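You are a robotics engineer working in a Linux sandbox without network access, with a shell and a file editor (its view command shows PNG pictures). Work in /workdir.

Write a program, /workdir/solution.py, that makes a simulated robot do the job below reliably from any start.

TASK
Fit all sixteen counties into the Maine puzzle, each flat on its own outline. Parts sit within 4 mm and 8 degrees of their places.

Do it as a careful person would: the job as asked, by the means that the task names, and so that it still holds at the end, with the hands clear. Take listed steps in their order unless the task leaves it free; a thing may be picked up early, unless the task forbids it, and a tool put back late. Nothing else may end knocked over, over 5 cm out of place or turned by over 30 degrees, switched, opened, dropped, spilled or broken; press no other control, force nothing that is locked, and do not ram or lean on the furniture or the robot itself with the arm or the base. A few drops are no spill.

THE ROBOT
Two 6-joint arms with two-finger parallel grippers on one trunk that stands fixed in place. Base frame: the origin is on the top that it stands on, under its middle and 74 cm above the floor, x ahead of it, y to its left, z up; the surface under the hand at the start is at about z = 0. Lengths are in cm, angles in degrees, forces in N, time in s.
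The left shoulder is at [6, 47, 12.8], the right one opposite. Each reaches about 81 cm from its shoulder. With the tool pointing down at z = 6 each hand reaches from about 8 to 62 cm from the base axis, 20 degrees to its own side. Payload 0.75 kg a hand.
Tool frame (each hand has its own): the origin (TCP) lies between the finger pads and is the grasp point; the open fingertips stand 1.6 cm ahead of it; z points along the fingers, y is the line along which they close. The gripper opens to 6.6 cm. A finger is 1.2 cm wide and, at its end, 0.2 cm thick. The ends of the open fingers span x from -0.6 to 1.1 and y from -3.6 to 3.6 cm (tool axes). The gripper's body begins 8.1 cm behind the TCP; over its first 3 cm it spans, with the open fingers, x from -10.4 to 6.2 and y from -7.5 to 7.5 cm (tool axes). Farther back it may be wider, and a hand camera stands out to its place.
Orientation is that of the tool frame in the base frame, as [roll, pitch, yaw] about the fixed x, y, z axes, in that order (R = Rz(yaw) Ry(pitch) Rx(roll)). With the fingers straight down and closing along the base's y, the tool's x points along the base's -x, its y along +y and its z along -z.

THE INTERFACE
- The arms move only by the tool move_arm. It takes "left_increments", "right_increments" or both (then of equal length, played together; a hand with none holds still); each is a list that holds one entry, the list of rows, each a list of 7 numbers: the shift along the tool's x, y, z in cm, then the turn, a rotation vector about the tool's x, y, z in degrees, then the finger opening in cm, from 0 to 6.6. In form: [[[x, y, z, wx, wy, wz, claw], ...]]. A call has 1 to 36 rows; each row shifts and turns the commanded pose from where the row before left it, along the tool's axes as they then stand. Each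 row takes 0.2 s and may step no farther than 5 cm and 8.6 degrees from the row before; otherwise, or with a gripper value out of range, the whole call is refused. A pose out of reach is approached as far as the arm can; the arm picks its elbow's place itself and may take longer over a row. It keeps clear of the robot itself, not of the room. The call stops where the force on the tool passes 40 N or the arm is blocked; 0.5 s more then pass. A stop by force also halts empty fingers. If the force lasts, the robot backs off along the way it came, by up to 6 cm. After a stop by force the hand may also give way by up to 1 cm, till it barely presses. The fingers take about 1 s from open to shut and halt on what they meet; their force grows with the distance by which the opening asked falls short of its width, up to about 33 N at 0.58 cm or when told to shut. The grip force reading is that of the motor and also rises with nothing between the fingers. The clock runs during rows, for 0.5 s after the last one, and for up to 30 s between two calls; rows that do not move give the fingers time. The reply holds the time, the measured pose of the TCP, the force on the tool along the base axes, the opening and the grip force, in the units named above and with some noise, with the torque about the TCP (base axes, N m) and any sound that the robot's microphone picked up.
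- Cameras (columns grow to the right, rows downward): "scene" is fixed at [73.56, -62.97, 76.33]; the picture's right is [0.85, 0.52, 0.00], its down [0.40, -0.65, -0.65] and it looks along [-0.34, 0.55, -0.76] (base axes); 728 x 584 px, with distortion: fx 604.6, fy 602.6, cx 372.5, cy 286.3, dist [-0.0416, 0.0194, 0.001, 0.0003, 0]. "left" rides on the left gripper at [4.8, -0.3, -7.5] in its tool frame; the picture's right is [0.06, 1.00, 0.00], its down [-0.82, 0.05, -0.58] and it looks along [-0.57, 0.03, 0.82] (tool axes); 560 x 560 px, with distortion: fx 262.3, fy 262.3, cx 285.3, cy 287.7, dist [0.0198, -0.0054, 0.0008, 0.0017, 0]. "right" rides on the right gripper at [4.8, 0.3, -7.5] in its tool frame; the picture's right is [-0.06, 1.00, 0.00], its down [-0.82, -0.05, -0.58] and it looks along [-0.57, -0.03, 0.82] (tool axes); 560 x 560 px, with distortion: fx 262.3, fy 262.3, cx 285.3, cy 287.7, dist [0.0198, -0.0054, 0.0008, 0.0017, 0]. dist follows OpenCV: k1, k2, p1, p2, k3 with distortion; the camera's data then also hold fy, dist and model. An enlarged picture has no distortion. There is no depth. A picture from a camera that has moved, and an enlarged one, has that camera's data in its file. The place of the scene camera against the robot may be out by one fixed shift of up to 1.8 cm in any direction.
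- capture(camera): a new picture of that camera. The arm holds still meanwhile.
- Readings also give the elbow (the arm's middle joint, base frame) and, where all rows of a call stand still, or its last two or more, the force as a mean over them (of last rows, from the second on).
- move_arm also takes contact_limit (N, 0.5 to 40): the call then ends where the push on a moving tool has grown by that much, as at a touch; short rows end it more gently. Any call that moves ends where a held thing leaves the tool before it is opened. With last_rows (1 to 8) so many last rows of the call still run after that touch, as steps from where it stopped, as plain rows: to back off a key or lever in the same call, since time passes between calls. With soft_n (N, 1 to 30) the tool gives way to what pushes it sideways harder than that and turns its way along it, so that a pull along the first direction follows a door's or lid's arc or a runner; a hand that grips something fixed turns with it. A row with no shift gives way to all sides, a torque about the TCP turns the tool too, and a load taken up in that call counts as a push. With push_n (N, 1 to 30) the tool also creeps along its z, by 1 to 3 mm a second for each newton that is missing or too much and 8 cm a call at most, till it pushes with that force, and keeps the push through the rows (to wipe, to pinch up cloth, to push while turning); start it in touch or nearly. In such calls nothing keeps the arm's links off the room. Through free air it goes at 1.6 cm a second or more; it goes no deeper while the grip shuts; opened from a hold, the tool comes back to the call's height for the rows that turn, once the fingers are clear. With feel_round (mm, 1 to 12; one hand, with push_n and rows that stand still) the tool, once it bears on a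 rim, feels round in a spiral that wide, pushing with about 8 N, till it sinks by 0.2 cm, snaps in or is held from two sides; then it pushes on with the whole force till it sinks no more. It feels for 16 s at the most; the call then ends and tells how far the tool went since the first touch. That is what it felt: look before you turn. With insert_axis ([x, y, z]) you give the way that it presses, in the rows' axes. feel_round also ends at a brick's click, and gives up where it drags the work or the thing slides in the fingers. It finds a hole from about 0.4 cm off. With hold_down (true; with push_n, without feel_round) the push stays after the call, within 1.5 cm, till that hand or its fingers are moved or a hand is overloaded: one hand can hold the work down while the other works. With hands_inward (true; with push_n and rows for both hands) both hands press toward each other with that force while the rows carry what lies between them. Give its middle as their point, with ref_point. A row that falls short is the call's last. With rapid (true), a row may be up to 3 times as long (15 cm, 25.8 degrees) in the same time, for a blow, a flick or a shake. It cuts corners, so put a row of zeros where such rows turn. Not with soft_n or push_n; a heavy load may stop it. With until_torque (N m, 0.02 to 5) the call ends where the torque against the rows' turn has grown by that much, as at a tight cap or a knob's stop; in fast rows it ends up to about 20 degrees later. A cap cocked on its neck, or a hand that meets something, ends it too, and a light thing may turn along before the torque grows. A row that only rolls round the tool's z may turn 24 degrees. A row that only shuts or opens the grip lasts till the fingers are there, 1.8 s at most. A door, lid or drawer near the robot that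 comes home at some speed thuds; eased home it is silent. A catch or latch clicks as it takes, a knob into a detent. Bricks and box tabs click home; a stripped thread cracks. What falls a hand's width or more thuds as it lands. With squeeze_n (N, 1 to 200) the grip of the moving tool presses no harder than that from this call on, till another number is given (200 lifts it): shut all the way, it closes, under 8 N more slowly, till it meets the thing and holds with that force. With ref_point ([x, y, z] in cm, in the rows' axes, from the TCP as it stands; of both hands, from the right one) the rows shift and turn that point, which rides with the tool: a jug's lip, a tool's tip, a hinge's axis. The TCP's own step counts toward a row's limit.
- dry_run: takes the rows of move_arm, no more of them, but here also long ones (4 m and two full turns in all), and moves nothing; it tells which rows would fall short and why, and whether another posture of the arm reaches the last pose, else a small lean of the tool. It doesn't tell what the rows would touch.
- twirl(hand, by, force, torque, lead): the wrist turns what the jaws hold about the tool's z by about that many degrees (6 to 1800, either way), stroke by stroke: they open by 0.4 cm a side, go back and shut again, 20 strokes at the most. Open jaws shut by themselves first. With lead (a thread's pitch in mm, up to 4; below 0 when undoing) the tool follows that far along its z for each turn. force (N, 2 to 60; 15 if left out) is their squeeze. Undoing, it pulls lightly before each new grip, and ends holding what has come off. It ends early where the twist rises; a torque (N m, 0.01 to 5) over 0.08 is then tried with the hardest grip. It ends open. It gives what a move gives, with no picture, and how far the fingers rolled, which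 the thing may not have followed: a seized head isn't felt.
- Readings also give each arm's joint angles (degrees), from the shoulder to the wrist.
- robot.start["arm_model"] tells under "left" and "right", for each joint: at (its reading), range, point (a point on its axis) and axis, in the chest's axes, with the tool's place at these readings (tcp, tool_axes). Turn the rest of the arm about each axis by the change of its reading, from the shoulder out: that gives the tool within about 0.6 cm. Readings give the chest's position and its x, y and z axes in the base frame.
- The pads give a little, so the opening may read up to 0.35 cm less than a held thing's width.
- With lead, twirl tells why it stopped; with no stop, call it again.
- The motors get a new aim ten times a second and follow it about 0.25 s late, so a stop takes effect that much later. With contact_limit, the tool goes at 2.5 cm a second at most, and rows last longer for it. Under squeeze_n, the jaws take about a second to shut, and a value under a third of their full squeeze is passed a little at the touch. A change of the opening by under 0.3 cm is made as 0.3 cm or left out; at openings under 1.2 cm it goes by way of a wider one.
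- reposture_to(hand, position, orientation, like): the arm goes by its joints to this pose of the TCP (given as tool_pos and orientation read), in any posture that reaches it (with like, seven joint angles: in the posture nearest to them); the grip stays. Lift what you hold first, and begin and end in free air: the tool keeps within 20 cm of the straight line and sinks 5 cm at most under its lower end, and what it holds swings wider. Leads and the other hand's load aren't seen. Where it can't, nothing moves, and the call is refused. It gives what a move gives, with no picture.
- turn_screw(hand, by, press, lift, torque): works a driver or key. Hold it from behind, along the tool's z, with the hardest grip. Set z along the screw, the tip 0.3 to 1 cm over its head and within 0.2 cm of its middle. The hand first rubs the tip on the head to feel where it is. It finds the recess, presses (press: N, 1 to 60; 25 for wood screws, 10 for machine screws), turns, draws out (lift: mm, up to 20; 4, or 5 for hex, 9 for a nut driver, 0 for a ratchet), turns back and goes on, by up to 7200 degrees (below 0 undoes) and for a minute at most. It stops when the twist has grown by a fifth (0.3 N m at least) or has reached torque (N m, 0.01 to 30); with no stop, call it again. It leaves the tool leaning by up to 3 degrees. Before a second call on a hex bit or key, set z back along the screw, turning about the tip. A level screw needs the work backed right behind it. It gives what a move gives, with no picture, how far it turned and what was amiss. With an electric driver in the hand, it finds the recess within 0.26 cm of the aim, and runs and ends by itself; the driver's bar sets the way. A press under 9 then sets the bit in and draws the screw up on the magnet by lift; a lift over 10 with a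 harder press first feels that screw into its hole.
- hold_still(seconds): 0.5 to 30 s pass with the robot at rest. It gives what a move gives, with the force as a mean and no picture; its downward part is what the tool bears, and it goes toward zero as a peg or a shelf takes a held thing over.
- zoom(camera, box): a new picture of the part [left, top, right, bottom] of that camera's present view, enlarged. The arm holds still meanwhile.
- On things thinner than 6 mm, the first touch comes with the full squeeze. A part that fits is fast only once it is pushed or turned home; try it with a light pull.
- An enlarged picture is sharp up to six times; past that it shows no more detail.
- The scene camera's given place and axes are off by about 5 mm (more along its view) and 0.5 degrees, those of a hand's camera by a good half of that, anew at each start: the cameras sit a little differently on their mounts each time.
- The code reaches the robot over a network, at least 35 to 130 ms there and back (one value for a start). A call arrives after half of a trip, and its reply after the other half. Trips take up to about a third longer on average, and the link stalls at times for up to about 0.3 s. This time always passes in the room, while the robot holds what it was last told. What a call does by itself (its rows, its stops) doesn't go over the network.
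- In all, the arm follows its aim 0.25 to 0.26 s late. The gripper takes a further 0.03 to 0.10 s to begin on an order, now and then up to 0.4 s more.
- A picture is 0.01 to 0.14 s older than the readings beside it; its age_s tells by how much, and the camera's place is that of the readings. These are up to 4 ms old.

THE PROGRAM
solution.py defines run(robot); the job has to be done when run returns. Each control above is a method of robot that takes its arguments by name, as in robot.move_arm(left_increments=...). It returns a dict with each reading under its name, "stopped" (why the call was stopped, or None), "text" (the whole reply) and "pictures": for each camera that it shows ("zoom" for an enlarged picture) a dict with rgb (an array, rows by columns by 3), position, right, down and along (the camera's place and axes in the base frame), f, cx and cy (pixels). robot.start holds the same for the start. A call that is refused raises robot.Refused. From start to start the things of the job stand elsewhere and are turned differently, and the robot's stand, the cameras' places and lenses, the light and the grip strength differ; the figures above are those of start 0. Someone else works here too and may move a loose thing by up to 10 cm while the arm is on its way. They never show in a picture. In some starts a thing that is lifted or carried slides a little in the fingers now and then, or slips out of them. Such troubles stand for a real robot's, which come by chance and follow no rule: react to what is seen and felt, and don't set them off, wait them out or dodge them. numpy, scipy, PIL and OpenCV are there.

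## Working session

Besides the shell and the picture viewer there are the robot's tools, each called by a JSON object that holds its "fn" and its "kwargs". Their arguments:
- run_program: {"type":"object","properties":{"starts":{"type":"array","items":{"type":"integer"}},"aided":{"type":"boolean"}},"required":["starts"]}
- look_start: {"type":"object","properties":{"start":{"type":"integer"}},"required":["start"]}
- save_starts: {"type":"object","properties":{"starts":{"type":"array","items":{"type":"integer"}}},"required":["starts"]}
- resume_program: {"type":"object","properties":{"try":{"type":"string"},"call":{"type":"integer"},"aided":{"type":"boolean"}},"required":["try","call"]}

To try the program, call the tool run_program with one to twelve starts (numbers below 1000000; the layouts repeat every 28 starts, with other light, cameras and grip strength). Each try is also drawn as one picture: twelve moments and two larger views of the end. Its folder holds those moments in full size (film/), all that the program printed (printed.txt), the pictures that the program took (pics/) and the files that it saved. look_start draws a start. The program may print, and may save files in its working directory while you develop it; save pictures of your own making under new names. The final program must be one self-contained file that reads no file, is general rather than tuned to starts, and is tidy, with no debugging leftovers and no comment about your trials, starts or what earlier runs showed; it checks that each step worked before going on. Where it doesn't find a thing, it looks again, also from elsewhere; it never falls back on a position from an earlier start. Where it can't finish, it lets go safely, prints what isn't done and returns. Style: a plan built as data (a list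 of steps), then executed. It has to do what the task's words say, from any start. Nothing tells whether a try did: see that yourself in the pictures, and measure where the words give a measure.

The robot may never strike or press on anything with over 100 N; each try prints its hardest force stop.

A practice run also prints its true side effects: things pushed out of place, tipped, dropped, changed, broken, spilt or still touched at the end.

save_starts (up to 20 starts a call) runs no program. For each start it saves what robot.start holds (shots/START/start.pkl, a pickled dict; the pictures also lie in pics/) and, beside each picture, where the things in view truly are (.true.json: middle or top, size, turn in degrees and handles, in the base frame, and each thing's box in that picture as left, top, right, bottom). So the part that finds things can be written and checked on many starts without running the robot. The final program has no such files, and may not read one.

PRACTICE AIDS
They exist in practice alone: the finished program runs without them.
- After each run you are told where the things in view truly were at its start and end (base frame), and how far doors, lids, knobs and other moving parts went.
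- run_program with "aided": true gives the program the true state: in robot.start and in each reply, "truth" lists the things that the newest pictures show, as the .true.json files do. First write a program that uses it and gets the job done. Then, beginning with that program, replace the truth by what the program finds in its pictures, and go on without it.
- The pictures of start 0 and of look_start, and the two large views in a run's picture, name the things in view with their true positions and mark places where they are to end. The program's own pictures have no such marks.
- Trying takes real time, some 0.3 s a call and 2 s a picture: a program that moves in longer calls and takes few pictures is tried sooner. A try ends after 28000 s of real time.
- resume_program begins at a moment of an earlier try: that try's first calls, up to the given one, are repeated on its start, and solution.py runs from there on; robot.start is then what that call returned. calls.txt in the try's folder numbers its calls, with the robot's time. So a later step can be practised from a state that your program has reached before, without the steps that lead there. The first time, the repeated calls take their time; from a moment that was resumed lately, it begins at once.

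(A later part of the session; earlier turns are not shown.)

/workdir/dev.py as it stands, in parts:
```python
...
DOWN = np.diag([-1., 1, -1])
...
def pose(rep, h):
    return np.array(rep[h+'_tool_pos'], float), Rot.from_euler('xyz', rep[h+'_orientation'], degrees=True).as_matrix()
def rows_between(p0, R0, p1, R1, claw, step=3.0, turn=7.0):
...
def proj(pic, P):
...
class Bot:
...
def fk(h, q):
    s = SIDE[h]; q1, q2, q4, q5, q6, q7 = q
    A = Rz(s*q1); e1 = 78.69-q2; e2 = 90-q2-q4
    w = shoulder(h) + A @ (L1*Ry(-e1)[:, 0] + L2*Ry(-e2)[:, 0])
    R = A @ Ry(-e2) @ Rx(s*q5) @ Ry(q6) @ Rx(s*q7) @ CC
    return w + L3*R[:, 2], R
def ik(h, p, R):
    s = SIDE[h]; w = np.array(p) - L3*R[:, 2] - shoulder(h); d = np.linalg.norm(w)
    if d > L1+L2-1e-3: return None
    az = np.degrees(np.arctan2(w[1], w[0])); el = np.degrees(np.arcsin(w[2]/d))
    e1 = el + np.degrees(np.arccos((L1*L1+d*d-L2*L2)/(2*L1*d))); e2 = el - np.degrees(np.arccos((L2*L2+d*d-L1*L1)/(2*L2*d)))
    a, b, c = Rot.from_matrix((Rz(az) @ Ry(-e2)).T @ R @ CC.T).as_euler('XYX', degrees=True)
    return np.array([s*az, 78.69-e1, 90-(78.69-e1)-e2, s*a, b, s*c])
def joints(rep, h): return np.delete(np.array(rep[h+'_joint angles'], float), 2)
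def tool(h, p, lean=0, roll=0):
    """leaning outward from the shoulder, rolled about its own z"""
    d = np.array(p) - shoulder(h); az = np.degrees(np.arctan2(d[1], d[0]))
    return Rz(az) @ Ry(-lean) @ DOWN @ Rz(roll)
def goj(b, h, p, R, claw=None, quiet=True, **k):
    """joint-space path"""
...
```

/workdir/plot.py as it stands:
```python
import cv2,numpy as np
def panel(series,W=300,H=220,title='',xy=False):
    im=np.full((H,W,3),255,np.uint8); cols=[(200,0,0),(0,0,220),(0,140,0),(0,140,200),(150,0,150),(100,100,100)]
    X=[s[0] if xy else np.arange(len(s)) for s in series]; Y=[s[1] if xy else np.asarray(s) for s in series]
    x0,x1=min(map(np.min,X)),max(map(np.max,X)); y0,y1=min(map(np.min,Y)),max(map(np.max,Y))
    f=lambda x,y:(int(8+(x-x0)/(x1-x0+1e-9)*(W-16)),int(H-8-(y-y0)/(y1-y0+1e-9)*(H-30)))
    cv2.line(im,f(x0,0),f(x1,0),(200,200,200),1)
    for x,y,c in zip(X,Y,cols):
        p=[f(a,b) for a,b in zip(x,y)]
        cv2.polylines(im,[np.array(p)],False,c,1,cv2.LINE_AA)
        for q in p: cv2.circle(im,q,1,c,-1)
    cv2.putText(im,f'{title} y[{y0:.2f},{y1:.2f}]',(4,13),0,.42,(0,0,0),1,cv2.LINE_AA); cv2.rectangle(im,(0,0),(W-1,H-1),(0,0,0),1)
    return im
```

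View /workdir/view/a.png

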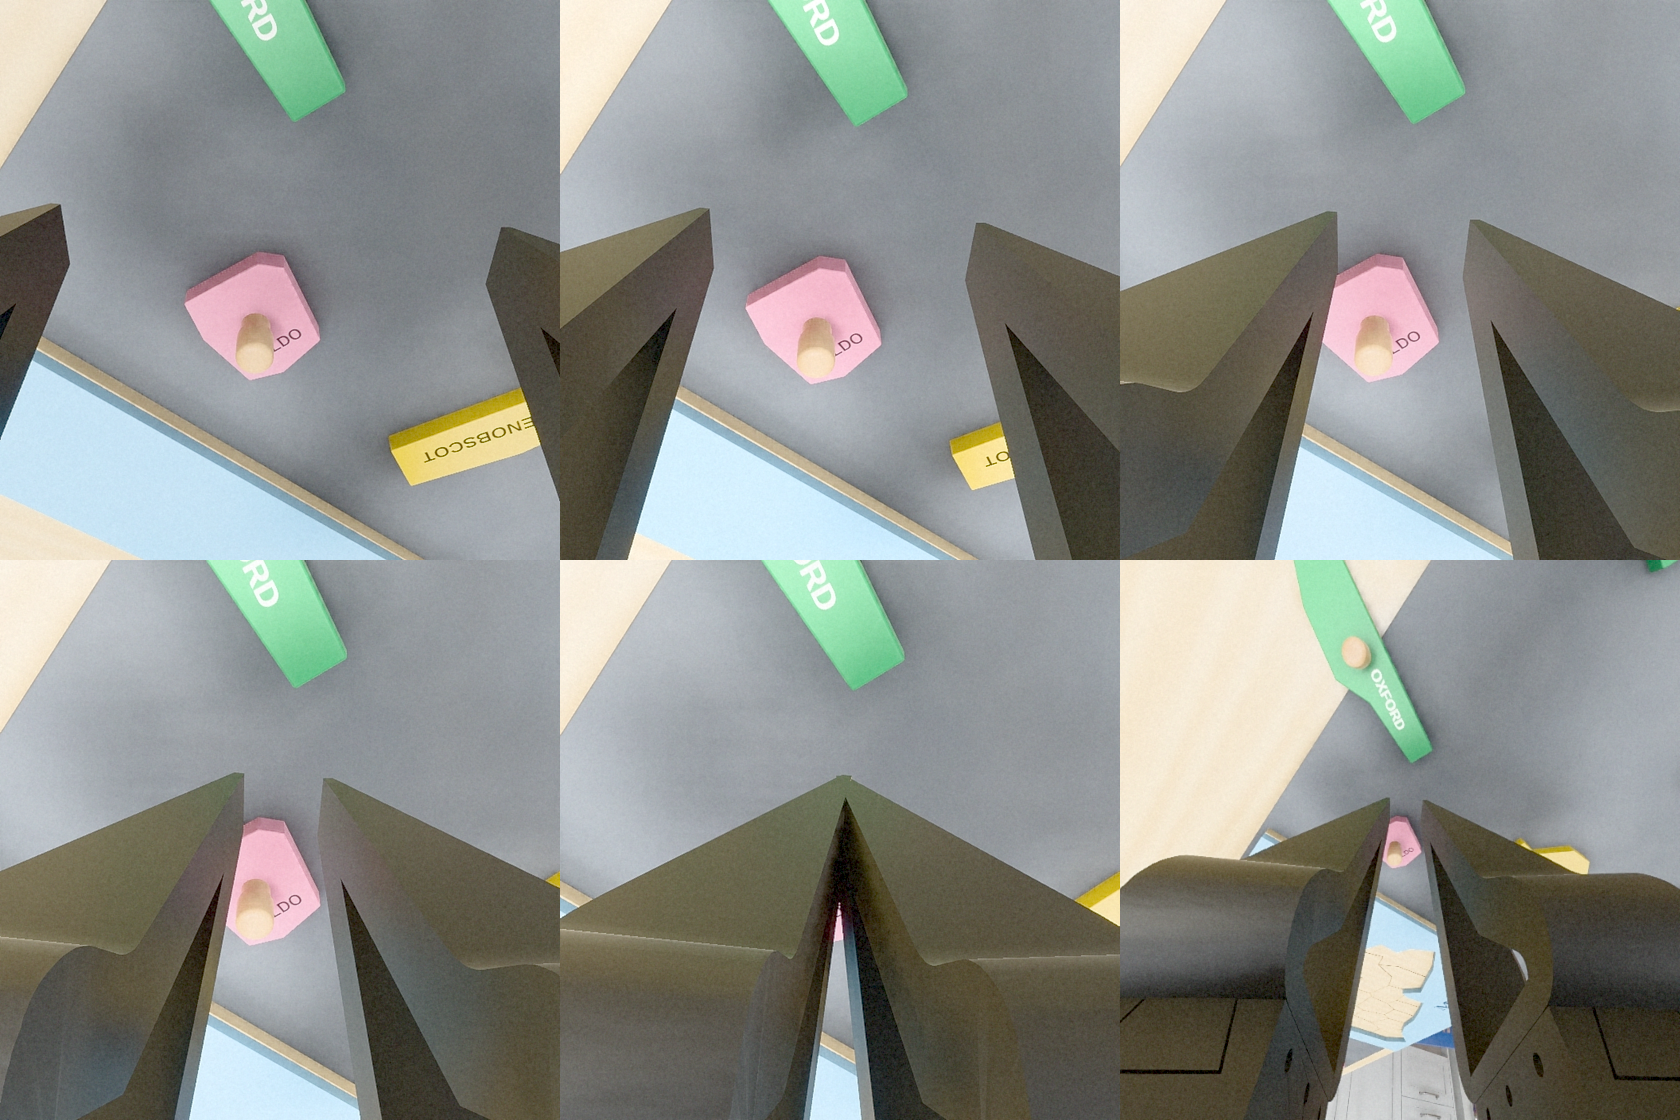

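```bash
cd /workdir; cat > solution.py <<'EOF'
import sys; sys.path.insert(0, '/workdir')
from dev import *
def run(robot):
    t0 = time.time()
    b = Bot(robot); log = {}
    h = 'left'; p = [42, 12, 9]
    goj(b, h, p, tool(h, p)); q0 = ik(h, *b.cmd[h])
    def seq(name, ds, sub=1):
        L = []
        for d in ds:
            qa = ik(h, *b.cmd[h]); rows = []; P = b.cmd[h]
            for dd in (d if isinstance(d, list) else [d]):
                for i in range(1, sub+1):
                    N = fk(h, qa+(q0+dd-qa)*i/sub); rows += rows_between(*P, *N, 6.6); P = N
                qa = q0+dd
            rep = robot.move_arm(left_increments=[rows]); b.cmd[h] = P
            L.append((qa-q0, ik(h, *pose(rep, h))-q0, joints(rep, h)-q0, rep[h+'_wrist_force'], pose(rep, h)[0]))
        log[name] = L
    e = np.eye(6)
    seq('waist', [e[0]*a for a in np.r_[np.arange(.04, 1.21, .04), np.arange(1.16, 0, -.04)]])
    seq('shoulder', [e[1]*a for a in np.r_[np.arange(-.1, -2, -.1), np.arange(-2, .5, .1)]])
    seq('repeat', [e[0]*a for a in [1, 0]*6], 4)
    seq('back', [[e[0]*(a-.3), e[0]*a] for a in np.arange(.4, 1.2, .05)])
    pickle.dump(log, open('log.pkl', 'wb'))
    print(time.time()-t0)
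EOF
```

```text
(no output)
```

{"fn": "run_program", "kwargs": {"starts": [4]}}

```text
start 4: the program ran to its end; ended at 110 s after 132 calls; force stops 0; side effects: none; picture: runs/008_start4/film.png
truly, at the start (base frame, cm): puzzle frame middle [49.5, 7.0, 1.3], turned 90.0 degrees; aroostook piece middle [57.8, -22.0, 1.9], turned 76.0 degrees; somerset piece middle [53.4, 44.3, 1.9], turned 62.0 degrees; piscataquis piece middle [38.4, -15.4, 1.9], turned -127.0 degrees; penobscot piece middle [51.1, 27.9, 1.9], turned 114.0 degrees; washington piece middle [40.4, -26.6, 1.9], turned 125.0 degrees; oxford piece middle [42.0, 36.4, 1.9], turned 93.0 degrees; franklin piece middle [52.1, -33.0, 1.9], turned 64.0 degrees; hancock piece middle [36.3, 44.3, 1.9], turned -162.0 degrees; kennebec piece middle [62.2, -33.9, 1.9], turned -164.0 degrees; waldo piece middle [18.9, 42.1, 1.3], turned 39.0 degrees; cumberland piece middle [53.1, -10.8, 1.9], turned 92.0 degrees; york piece middle [64.6, 38.1, 1.9], turned 16.0 degrees; androscoggin piece middle [60.7, -10.4, 1.9], turned 122.0 degrees; lincoln piece middle [65.2, 26.4, 1.9], turned -165.0 degrees; sagadahoc piece middle [43.0, -34.5, 1.9], turned 99.0 degrees
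truly, at the end (base frame, cm): puzzle frame middle [49.5, 7.0, 1.3], turned 90.0 degrees; aroostook piece middle [57.8, -22.0, 1.9], turned 76.0 degrees; somerset piece middle [53.4, 44.3, 1.9], turned 62.0 degrees; piscataquis piece middle [38.4, -15.4, 1.9], turned -127.0 degrees; penobscot piece middle [51.1, 27.9, 1.9], turned 114.0 degrees; washington piece middle [40.4, -26.6, 1.9], turned 125.0 degrees; oxford piece middle [42.0, 36.4, 1.9], turned 93.0 degrees; franklin piece middle [52.1, -33.0, 1.9], turned 64.0 degrees; hancock piece middle [36.3, 44.3, 1.9], turned -162.0 degrees; kennebec piece middle [62.2, -33.9, 1.9], turned -164.0 degrees; waldo piece middle [18.9, 42.1, 1.3], turned 39.0 degrees; cumberland piece middle [53.1, -10.8, 1.9], turned 92.0 degrees; york piece middle [64.6, 38.1, 1.9], turned 16.0 degrees; androscoggin piece middle [60.7, -10.4, 1.9], turned 122.0 degrees; lincoln piece middle [65.2, 26.4, 1.9], turned -165.0 degrees; sagadahoc piece middle [43.0, -34.5, 1.9], turned 99.0 degrees
77.19324350357056
```

```bash
cd /workdir; python3 - <<'EOF'
import pickle,glob
from plot import *
np.set_printoptions(suppress=True,linewidth=220,precision=2)
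log=pickle.load(open(sorted(glob.glob('runs/*/log.pkl'))[-1],'rb'))
rows=[]
for n,L in log.items():
    c,q,r=[np.array([l[i] for l in L]) for i in range(3)]
    rows.append(np.hstack([panel([c[:,j],q[:,j],r[:,j]],title=f'{n} j{j}',W=310,H=240) for j in range(6)]))
cv2.imwrite('view/a.png',np.vstack(rows))
EOF
```

```text
(no output)
```

View /workdir/view/a.png

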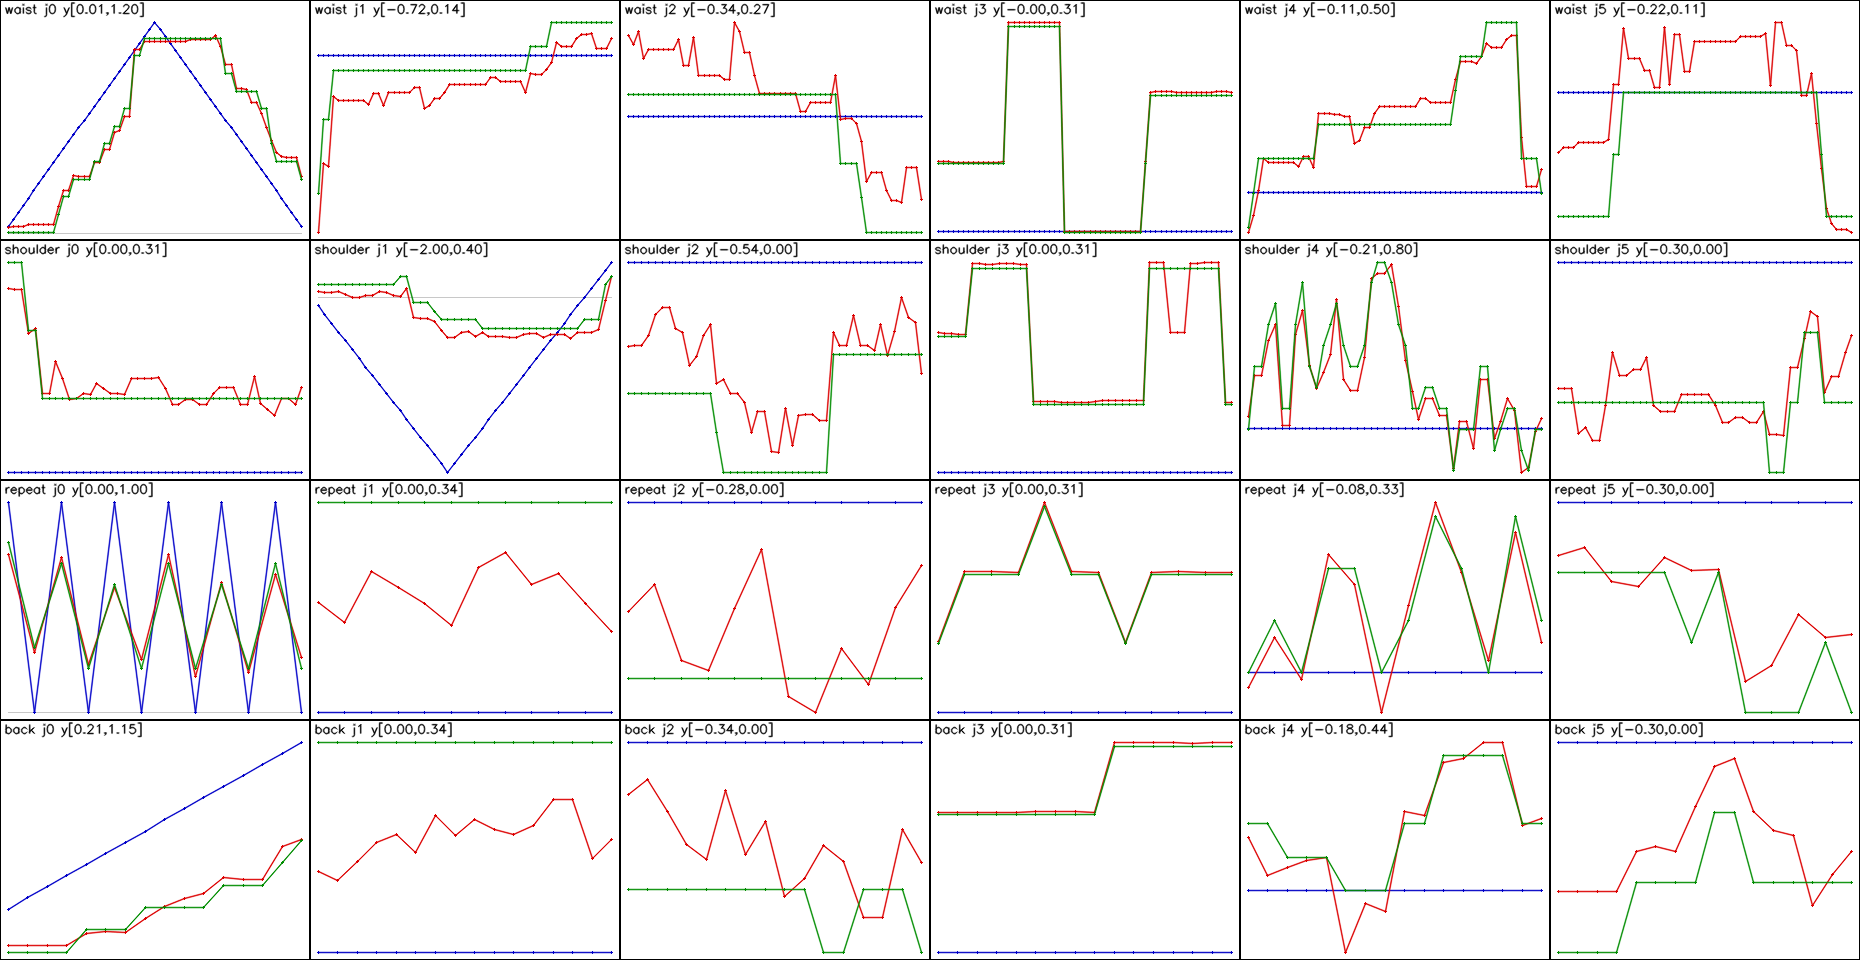

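```bash
cd /workdir; cat > lag1.py <<'EOF'
from dev import *
from scipy.optimize import least_squares
np.set_printoptions(suppress=True,linewidth=220,precision=2)
def load(q):
    e1=np.radians(78.69-q[1]); e2=np.radians(90-q[1]-q[2]); return np.cos(e1),np.cos(e2)
for run,s in (('006_start12',12),('006_start4',4)):
    log,T=pickle.load(open(f'runs/{run}/log.pkl','rb')); st=pickle.load(open(f'shots/{s}/start.pkl','rb'))
    for h in ('left','right'):
        L=[l for l in log if l['h']==h]; p0,R0=pose(st,h)
        D=[]
        for k,l in enumerate(L):
            q=ik(h,*pose(l['rep'],h)); p,R=l['cmd']
            if p[2]<14: prev=ik(h,np.r_[p[:2],14],R)
            else: prev=ik(h,np.r_[L[k-1]['cmd'][0][:2],max(14,L[k-1]['cmd'][0][2])],L[k-1]['cmd'][1]) if k else None
            if prev is None: continue
            D.append((q,p,R,ik(h,p,R)-prev))
        def res(x,raw=False):
            E=Rot.from_rotvec(x[:3],degrees=True).as_matrix(); r=[]
            for q,p,R,d in D:
                qc=ik(h,E@(p-p0)+p0+x[3:6],E@R); c1,c2=load(q); ok=np.abs(d)>[1,2.5,1.5,.6,.6,1]
                m=np.sign(d)*x[6:12]; m[1]+=np.sign(d[1])*x[12]*(c1+.6*c2)-x[13]*(c1+.6*c2); m[2]+=-x[14]*c2
                r.append((qc-q-m)*ok)
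            return np.array(r) if raw else np.r_[np.ravel(r),x*.02]
        x=least_squares(res,np.zeros(15)).x; r=res(x,True)
        print(run,h,'start',Rot.from_matrix(DOWN@R0.T).as_rotvec(degrees=True),'E',x[:6],'fr',x[6:12],x[12:],'rms',np.sqrt((r**2).sum(0)/np.maximum(1,(r!=0).sum(0))),(r!=0).sum(0))
EOF
python3 lag1.py; cat > tips.py <<'EOF'
from dev import *
np.set_printoptions(suppress=True,linewidth=220,precision=2)
M={('006_start12','left'):[0.11,-0.06,0.24,-0.39,0.18,-0.06],('006_start12','right'):[-0.07,0.06,0.24,-0.2,0.03,-0.03],('006_start4','left'):[-0.09,-0.14,-0.11,-0.25,0.02,0.26],('006_start4','right'):[-0.15,0.18,0.42,0.07,-0.23,-0.08]}
ims=[]
for (run,h),m in M.items():
    log,T=pickle.load(open(f'runs/{run}/log.pkl','rb')); D,cams,mp,mR=pickle.load(open(f'kin_{run}_{h}.pkl','rb'))
    Z=[l['zoom'] for l in log if l['h']==h]; im=np.median([z['rgb'] for z in Z],0).astype(np.uint8)[...,::-1].copy()
    im=cv2.resize(im[330:500,60:530],None,fx=2,fy=2,interpolation=cv2.INTER_CUBIC)
    for mm,col in ((np.array(m),(0,0,255)),(np.zeros(6),(255,0,0))):
        R=Rot.from_rotvec(mm[3:],degrees=True).as_matrix()@mR
        pic=dict(Z[0],position=mp+mm[:3],right=R[:,0],down=R[:,1],along=R[:,2])
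        for u in proj(pic,np.array([[x,y,1.6] for x in (-.6,.6) for y in (-3.3,3.3)])): cv2.circle(im,tuple(((u-[60,330])*2+.5).round().astype(int).tolist()),3,col,-1)
    ims.append(im)
cv2.imwrite('view/a.png',np.vstack([np.hstack(ims[:2]),np.hstack(ims[2:])]))
EOF
python3 tips.py
```

```text
006_start12 left start [-0.9  -0.8   0.41] E [-0.13 -0.25 -0.09  0.04 -0.12  0.25] fr [ 0.4   0.01  1.1   0.   -0.56  0.32] [ 0.59 -0.21  1.94] rms [0.23 0.14 0.53 0.   0.33 0.35] [ 5  9 19  0 20  5]
006_start12 right start [ 1.   -0.7  -0.21] E [ 1.06 -0.07 -0.19 -0.11  0.04  0.59] fr [ 0.26  0.07  0.48 -0.    0.17  0.42] [0.5  0.64 0.74] rms [0.13 0.22 0.37 0.   0.2  0.22] [13 16 17  0 20 14]
006_start4 left start [-1.1  -0.9   0.31] E [-1.82 -0.36  0.15 -0.18  0.05  1.17] fr [ 0.15  0.47 -1.43  0.    0.11  0.03] [ 0.17  1.21 -1.46] rms [0.13 0.11 0.33 0.   0.24 0.12] [ 6  8 19  0 20  6]
006_start4 right start [ 1.   -0.8  -0.51] E [ 0.99 -1.39 -0.04  0.08 -0.05  1.29] fr [ 0.17  0.26  0.3   0.   -0.05  0.36] [0.41 1.34 0.94] rms [0.16 0.14 0.31 0.   0.28 0.11] [11 13 16  0 20 11]
```

View /workdir/view/a.png

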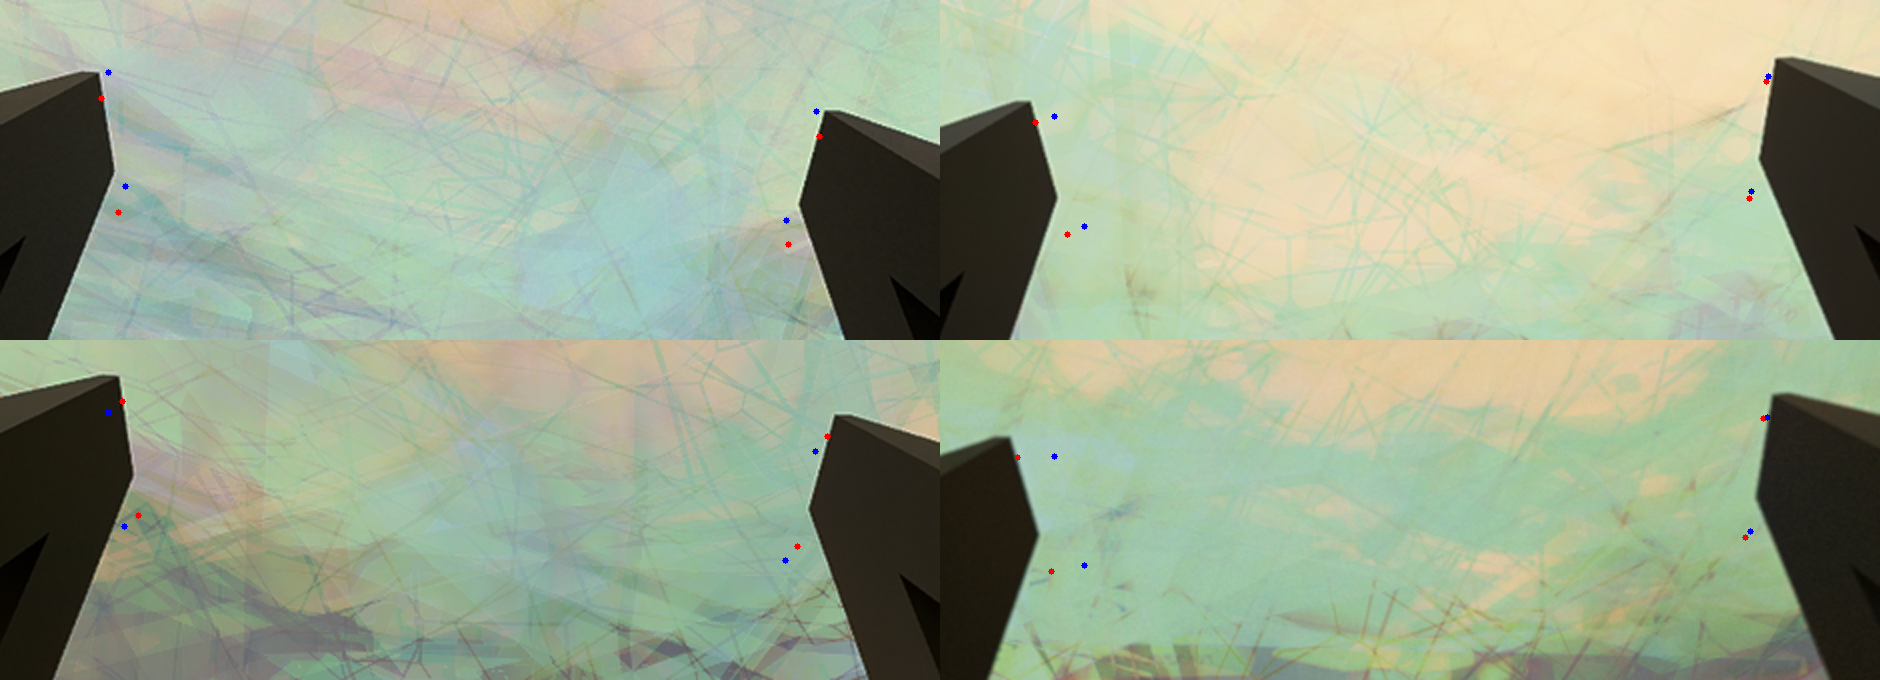

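```bash
cd /workdir && ls && cat dev.py && cat model0.py && cat model1.py && cat snap.py
```

```text
G.npy
__pycache__
ba.py
ba2.py
dev.py
kin1.py
kin2.py
kin3.py
kin_006_start12_left.pkl
kin_006_start12_right.pkl
kin_006_start4_left.pkl
kin_006_start4_right.pkl
lag1.py
model0.py
model1.py
pics
plot.py
rect.py
runs
shots
snap.py
solution.py
start0
tips.py
view
views.pkl
views2.pkl
views3.pkl
import os, pickle, time
import numpy as np, cv2
from scipy.spatial.transform import Rotation as Rot
DOWN = np.diag([-1., 1, -1])
def Rx(a): return Rot.from_euler('x', a, degrees=True).as_matrix()
def Ry(a): return Rot.from_euler('y', a, degrees=True).as_matrix()
def Rz(a): return Rot.from_euler('z', a, degrees=True).as_matrix()
def pose(rep, h):
    return np.array(rep[h+'_tool_pos'], float), Rot.from_euler('xyz', rep[h+'_orientation'], degrees=True).as_matrix()
def rows_between(p0, R0, p1, R1, claw, step=3.0, turn=7.0):
    rv = Rot.from_matrix(R0.T @ R1).as_rotvec()
    n = int(max(1, np.ceil(np.linalg.norm(p1-p0)/step), np.ceil(np.degrees(np.linalg.norm(rv))/turn)))
    rows = []
    R = R0
    for i in range(n):
        rows.append([*(R.T @ (p1-p0)/n), *np.degrees(rv/n), claw])
        R = R @ Rot.from_rotvec(rv/n).as_matrix()
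    return [[float(v) for v in r] for r in rows]
def proj(pic, P):
    P = np.atleast_2d(P) - pic['position']
    q = P @ np.array([pic['right'], pic['down'], pic['along']]).T
    x = q[:, :2] / q[:, 2:]
    if 'dist' in pic:
        k1, k2, p1, p2, k3 = pic['dist']; r2 = (x**2).sum(1)
        a, b = x.T; g = 1 + k1*r2 + k2*r2**2 + k3*r2**3
        x = np.c_[a*g + 2*p1*a*b + p2*(r2+2*a*a), b*g + p1*(r2+2*b*b) + 2*p2*a*b]
    return x * [pic['f'], pic.get('fy', pic['f'])] + [pic['cx'], pic['cy']]
class Bot:
    def __init__(s, robot):
        s.r = robot; s.cmd = {h: pose(robot.start, h) for h in ('left', 'right')}; s.rep = robot.start; s.claw = {'left': 6.6, 'right': 6.6}
    def go(s, h, p, R, claw=None, step=3., turn=7., quiet=False, wait=0, **k):
        if claw is not None: s.claw[h] = claw
        rows = rows_between(*s.cmd[h], np.array(p, float), R, s.claw[h], step, turn) + [[0,0,0,0,0,0,s.claw[h]]]*wait
        for i in range(0, len(rows), 36):
            rep = s.r.move_arm(**{h+'_increments': [rows[i:i+36]]}, **k)
        s.cmd[h] = (np.array(p, float), R); s.rep = rep
        pm, Rm = pose(rep, h)
        if not quiet: print('go', h, np.round(p, 2), 'err', np.round(pm-p, 2), np.round(Rot.from_matrix(Rm @ R.T).as_rotvec(degrees=True), 2), rep['clock'], rep['stopped'], rep[h+'_joint angles'], rep[h+'_wrist_force'], rep[h+'_width'], rep[h+'_grip_force'])
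        return rep

SIDE = {'left': -1., 'right': 1.}
CC = np.array([[0, 0, 1.], [0, 1, 0], [-1, 0, 0]])
L1, L2, L3 = np.hypot(30, 6), 30., 20.
def shoulder(h): return np.array([6, -47*SIDE[h], 12.8])
def fk(h, q):
    s = SIDE[h]; q1, q2, q4, q5, q6, q7 = q
    A = Rz(s*q1); e1 = 78.69-q2; e2 = 90-q2-q4
    w = shoulder(h) + A @ (L1*Ry(-e1)[:, 0] + L2*Ry(-e2)[:, 0])
    R = A @ Ry(-e2) @ Rx(s*q5) @ Ry(q6) @ Rx(s*q7) @ CC
    return w + L3*R[:, 2], R
def ik(h, p, R):
    s = SIDE[h]; w = np.array(p) - L3*R[:, 2] - shoulder(h); d = np.linalg.norm(w)
    if d > L1+L2-1e-3: return None
    az = np.degrees(np.arctan2(w[1], w[0])); el = np.degrees(np.arcsin(w[2]/d))
    e1 = el + np.degrees(np.arccos((L1*L1+d*d-L2*L2)/(2*L1*d))); e2 = el - np.degrees(np.arccos((L2*L2+d*d-L1*L1)/(2*L2*d)))
    a, b, c = Rot.from_matrix((Rz(az) @ Ry(-e2)).T @ R @ CC.T).as_euler('XYX', degrees=True)
    return np.array([s*az, 78.69-e1, 90-(78.69-e1)-e2, s*a, b, s*c])
def joints(rep, h): return np.delete(np.array(rep[h+'_joint angles'], float), 2)
def tool(h, p, lean=0, roll=0):
    """leaning outward from the shoulder, rolled about its own z"""
    d = np.array(p) - shoulder(h); az = np.degrees(np.arctan2(d[1], d[0]))
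    return Rz(az) @ Ry(-lean) @ DOWN @ Rz(roll)
def goj(b, h, p, R, claw=None, quiet=True, **k):
    """joint-space path"""
    if claw is not None: b.claw[h] = claw
    q0 = ik(h, *b.cmd[h]); q1 = ik(h, p, R)
    n = 1
    while True:
        P = [b.cmd[h]] + [fk(h, q0+(q1-q0)*i/n) for i in range(1, n)] + [(np.array(p, float), R)]
        rr = [rows_between(*P[i], *P[i+1], b.claw[h], 4., 8.) for i in range(n)]
        if all(len(r) == 1 for r in rr): break
        n += 1
    rows = [r[0] for r in rr] + [[0,0,0,0,0,0,b.claw[h]]]
    for i in range(0, len(rows), 36):
        rep = b.r.move_arm(**{h+'_increments': [rows[i:i+36]]}, **k)
    b.cmd[h] = (np.array(p, float), R); b.rep = rep
    pm, Rm = pose(rep, h)
    if not quiet or rep['stopped'] or np.linalg.norm(pm-p) > 1.5: print('goj', h, np.round(p, 2), 'err', np.round(pm-p, 2), np.round(Rot.from_matrix(Rm @ R.T).as_rotvec(degrees=True), 2), rep['clock'], rep['stopped'], rep[h+'_joint angles'])
    return rep
import numpy as np
Bpx=[(1391,3),(1425,11),(1432,62),(1465,84),(1590,35),(1689,116),(1695,493),(1761,522),(1759,609),(1815,635),(1864,723),(1767,805),(1670,853),(1589,897),(1519,840),(1505,885),(1518,978),(1435,1026),(1340,1071),(1245,1087),(1172,1128),(1093,1230),(1026,1132),(1024,1015),(1014,599),(1076,597),(1104,524),(1146,477),(1176,383),(1220,279),(1232,217)]
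Ipx=[(330,263),(506,263),(505,316),(594,316),(599,544),(689,523),(711,598),(652,623),(613,729),(544,766),(429,743),(419,658),(520,629),(498,486),(360,665),(330,470),(406,765),(276,765),(246,620),(201,601),(138,749),(180,818),(261,818),(291,940),(372,940),(399,873),(456,887),(170,941),(268,985),(132,1030),(696,697)]
f=lambda p,o:np.c_[(np.array(p)[:,0]-o)/40-12,15.5-np.array(p)[:,1]/40]
RIM=f(Bpx,960); V=np.vstack([RIM,f(Ipx,0)])
C=dict(aroostook='B30,B0,B1,B2,B3,B4,B5,B6,I5,I4,I3,I2,I1,I0,B29',piscataquis='I0,I1,I2,I13,I12,I11,I14,I15',somerset='B29,I0,I15,I14,I11,I10,I16,I17,I18,I19,B26,B27,B28',penobscot='I2,I3,I4,I5,I6,I7,I8,I9,I10,I11,I12,I13',washington='I5,B6,B7,B8,B9,B10,B11,B12,I30,I7,I6',hancock='I7,I30,B12,B13,B14,I9,I8',waldo='I10,I9,B14,B15,I26,I25,I16',knox='I26,B15,B16,B17',lincoln='I25,I26,B17,B18,I24',sagadahoc='I23,I24,B18,B19,I28',kennebec='I17,I16,I25,I24,I23,I22',androscoggin='I21,I22,I23,I28,I27',cumberland='I27,I28,B19,B20,I29',york='B23,I29,B20,B21,B22',oxford='B24,B25,I20,I21,I27,I29,B23',franklin='B25,B26,I19,I18,I17,I22,I21,I20')
C={k:[int(t[1:])+(31 if t[0]=='I' else 0) for t in v.split(',')] for k,v in C.items()}
E=sorted({tuple(sorted((p[i],p[i-1]))) for p in C.values() for i in range(len(p))})
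EI=[e for e in E if not (e[1]<31)]
import numpy as np
from model0 import C,E,EI
from snap import inset,area
bx=[-13,-4,-3,5,39,65,66,84,83,98,111,85,61,39,21,17,20,-1,-26,-51,-71,-91,-108,-108,-111,-95,-87,-76,-69,-57,-54]
by=[161,159,147,140,153,132,33,25,3,-4,-27,-49,-61,-73,-57,-69,-95,-107,-119,-123,-135,-161,-135,-104,4,5,25,37,61,89,105]
_G=np.load('/workdir/G.npy')
VI=np.vstack([np.c_[bx,by],np.round((_G[31:62,:2]+[0,.01])/.095)]).astype(int)
V=VI*.095; RIM=inset(V[:31],-.06)
def centroid(P):
    Q=np.roll(P,-1,0); c=P[:,0]*Q[:,1]-P[:,1]*Q[:,0]; return ((P+Q)*c[:,None]).sum(0)/(3*c.sum())
import numpy as np
from model0 import *
np.set_printoptions(suppress=True,linewidth=220,precision=2)
def area(P): return .5*np.sum(P[:,0]*np.roll(P[:,1],-1)-P[:,1]*np.roll(P[:,0],-1))
def inset(P,c):
    d=np.roll(P,-1,0)-P; d/=np.linalg.norm(d,axis=1)[:,None]; n=np.c_[-d[:,1],d[:,0]]*np.sign(area(P)); m=np.roll(n,1,0)
    return P+c*(n+m)/(1+(n*m).sum(1))[:,None]
if __name__=='__main__':
    G=np.load('G.npy'); nV=62; rim=G[nV:nV+31,:2]; I=G[31:nV,:2]
    off=(I-np.round(I/.095)*.095).mean(0); print(off)
    for c in (.03,.04,.05,.06,.07,.08):
        B=(inset(rim,c)-off)/.095; print(c,np.median(np.abs(B-np.round(B))))
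    print(((inset(rim,.06)-off)/.095).T); print(((G[:31,:2]-off)/.095).T)
```

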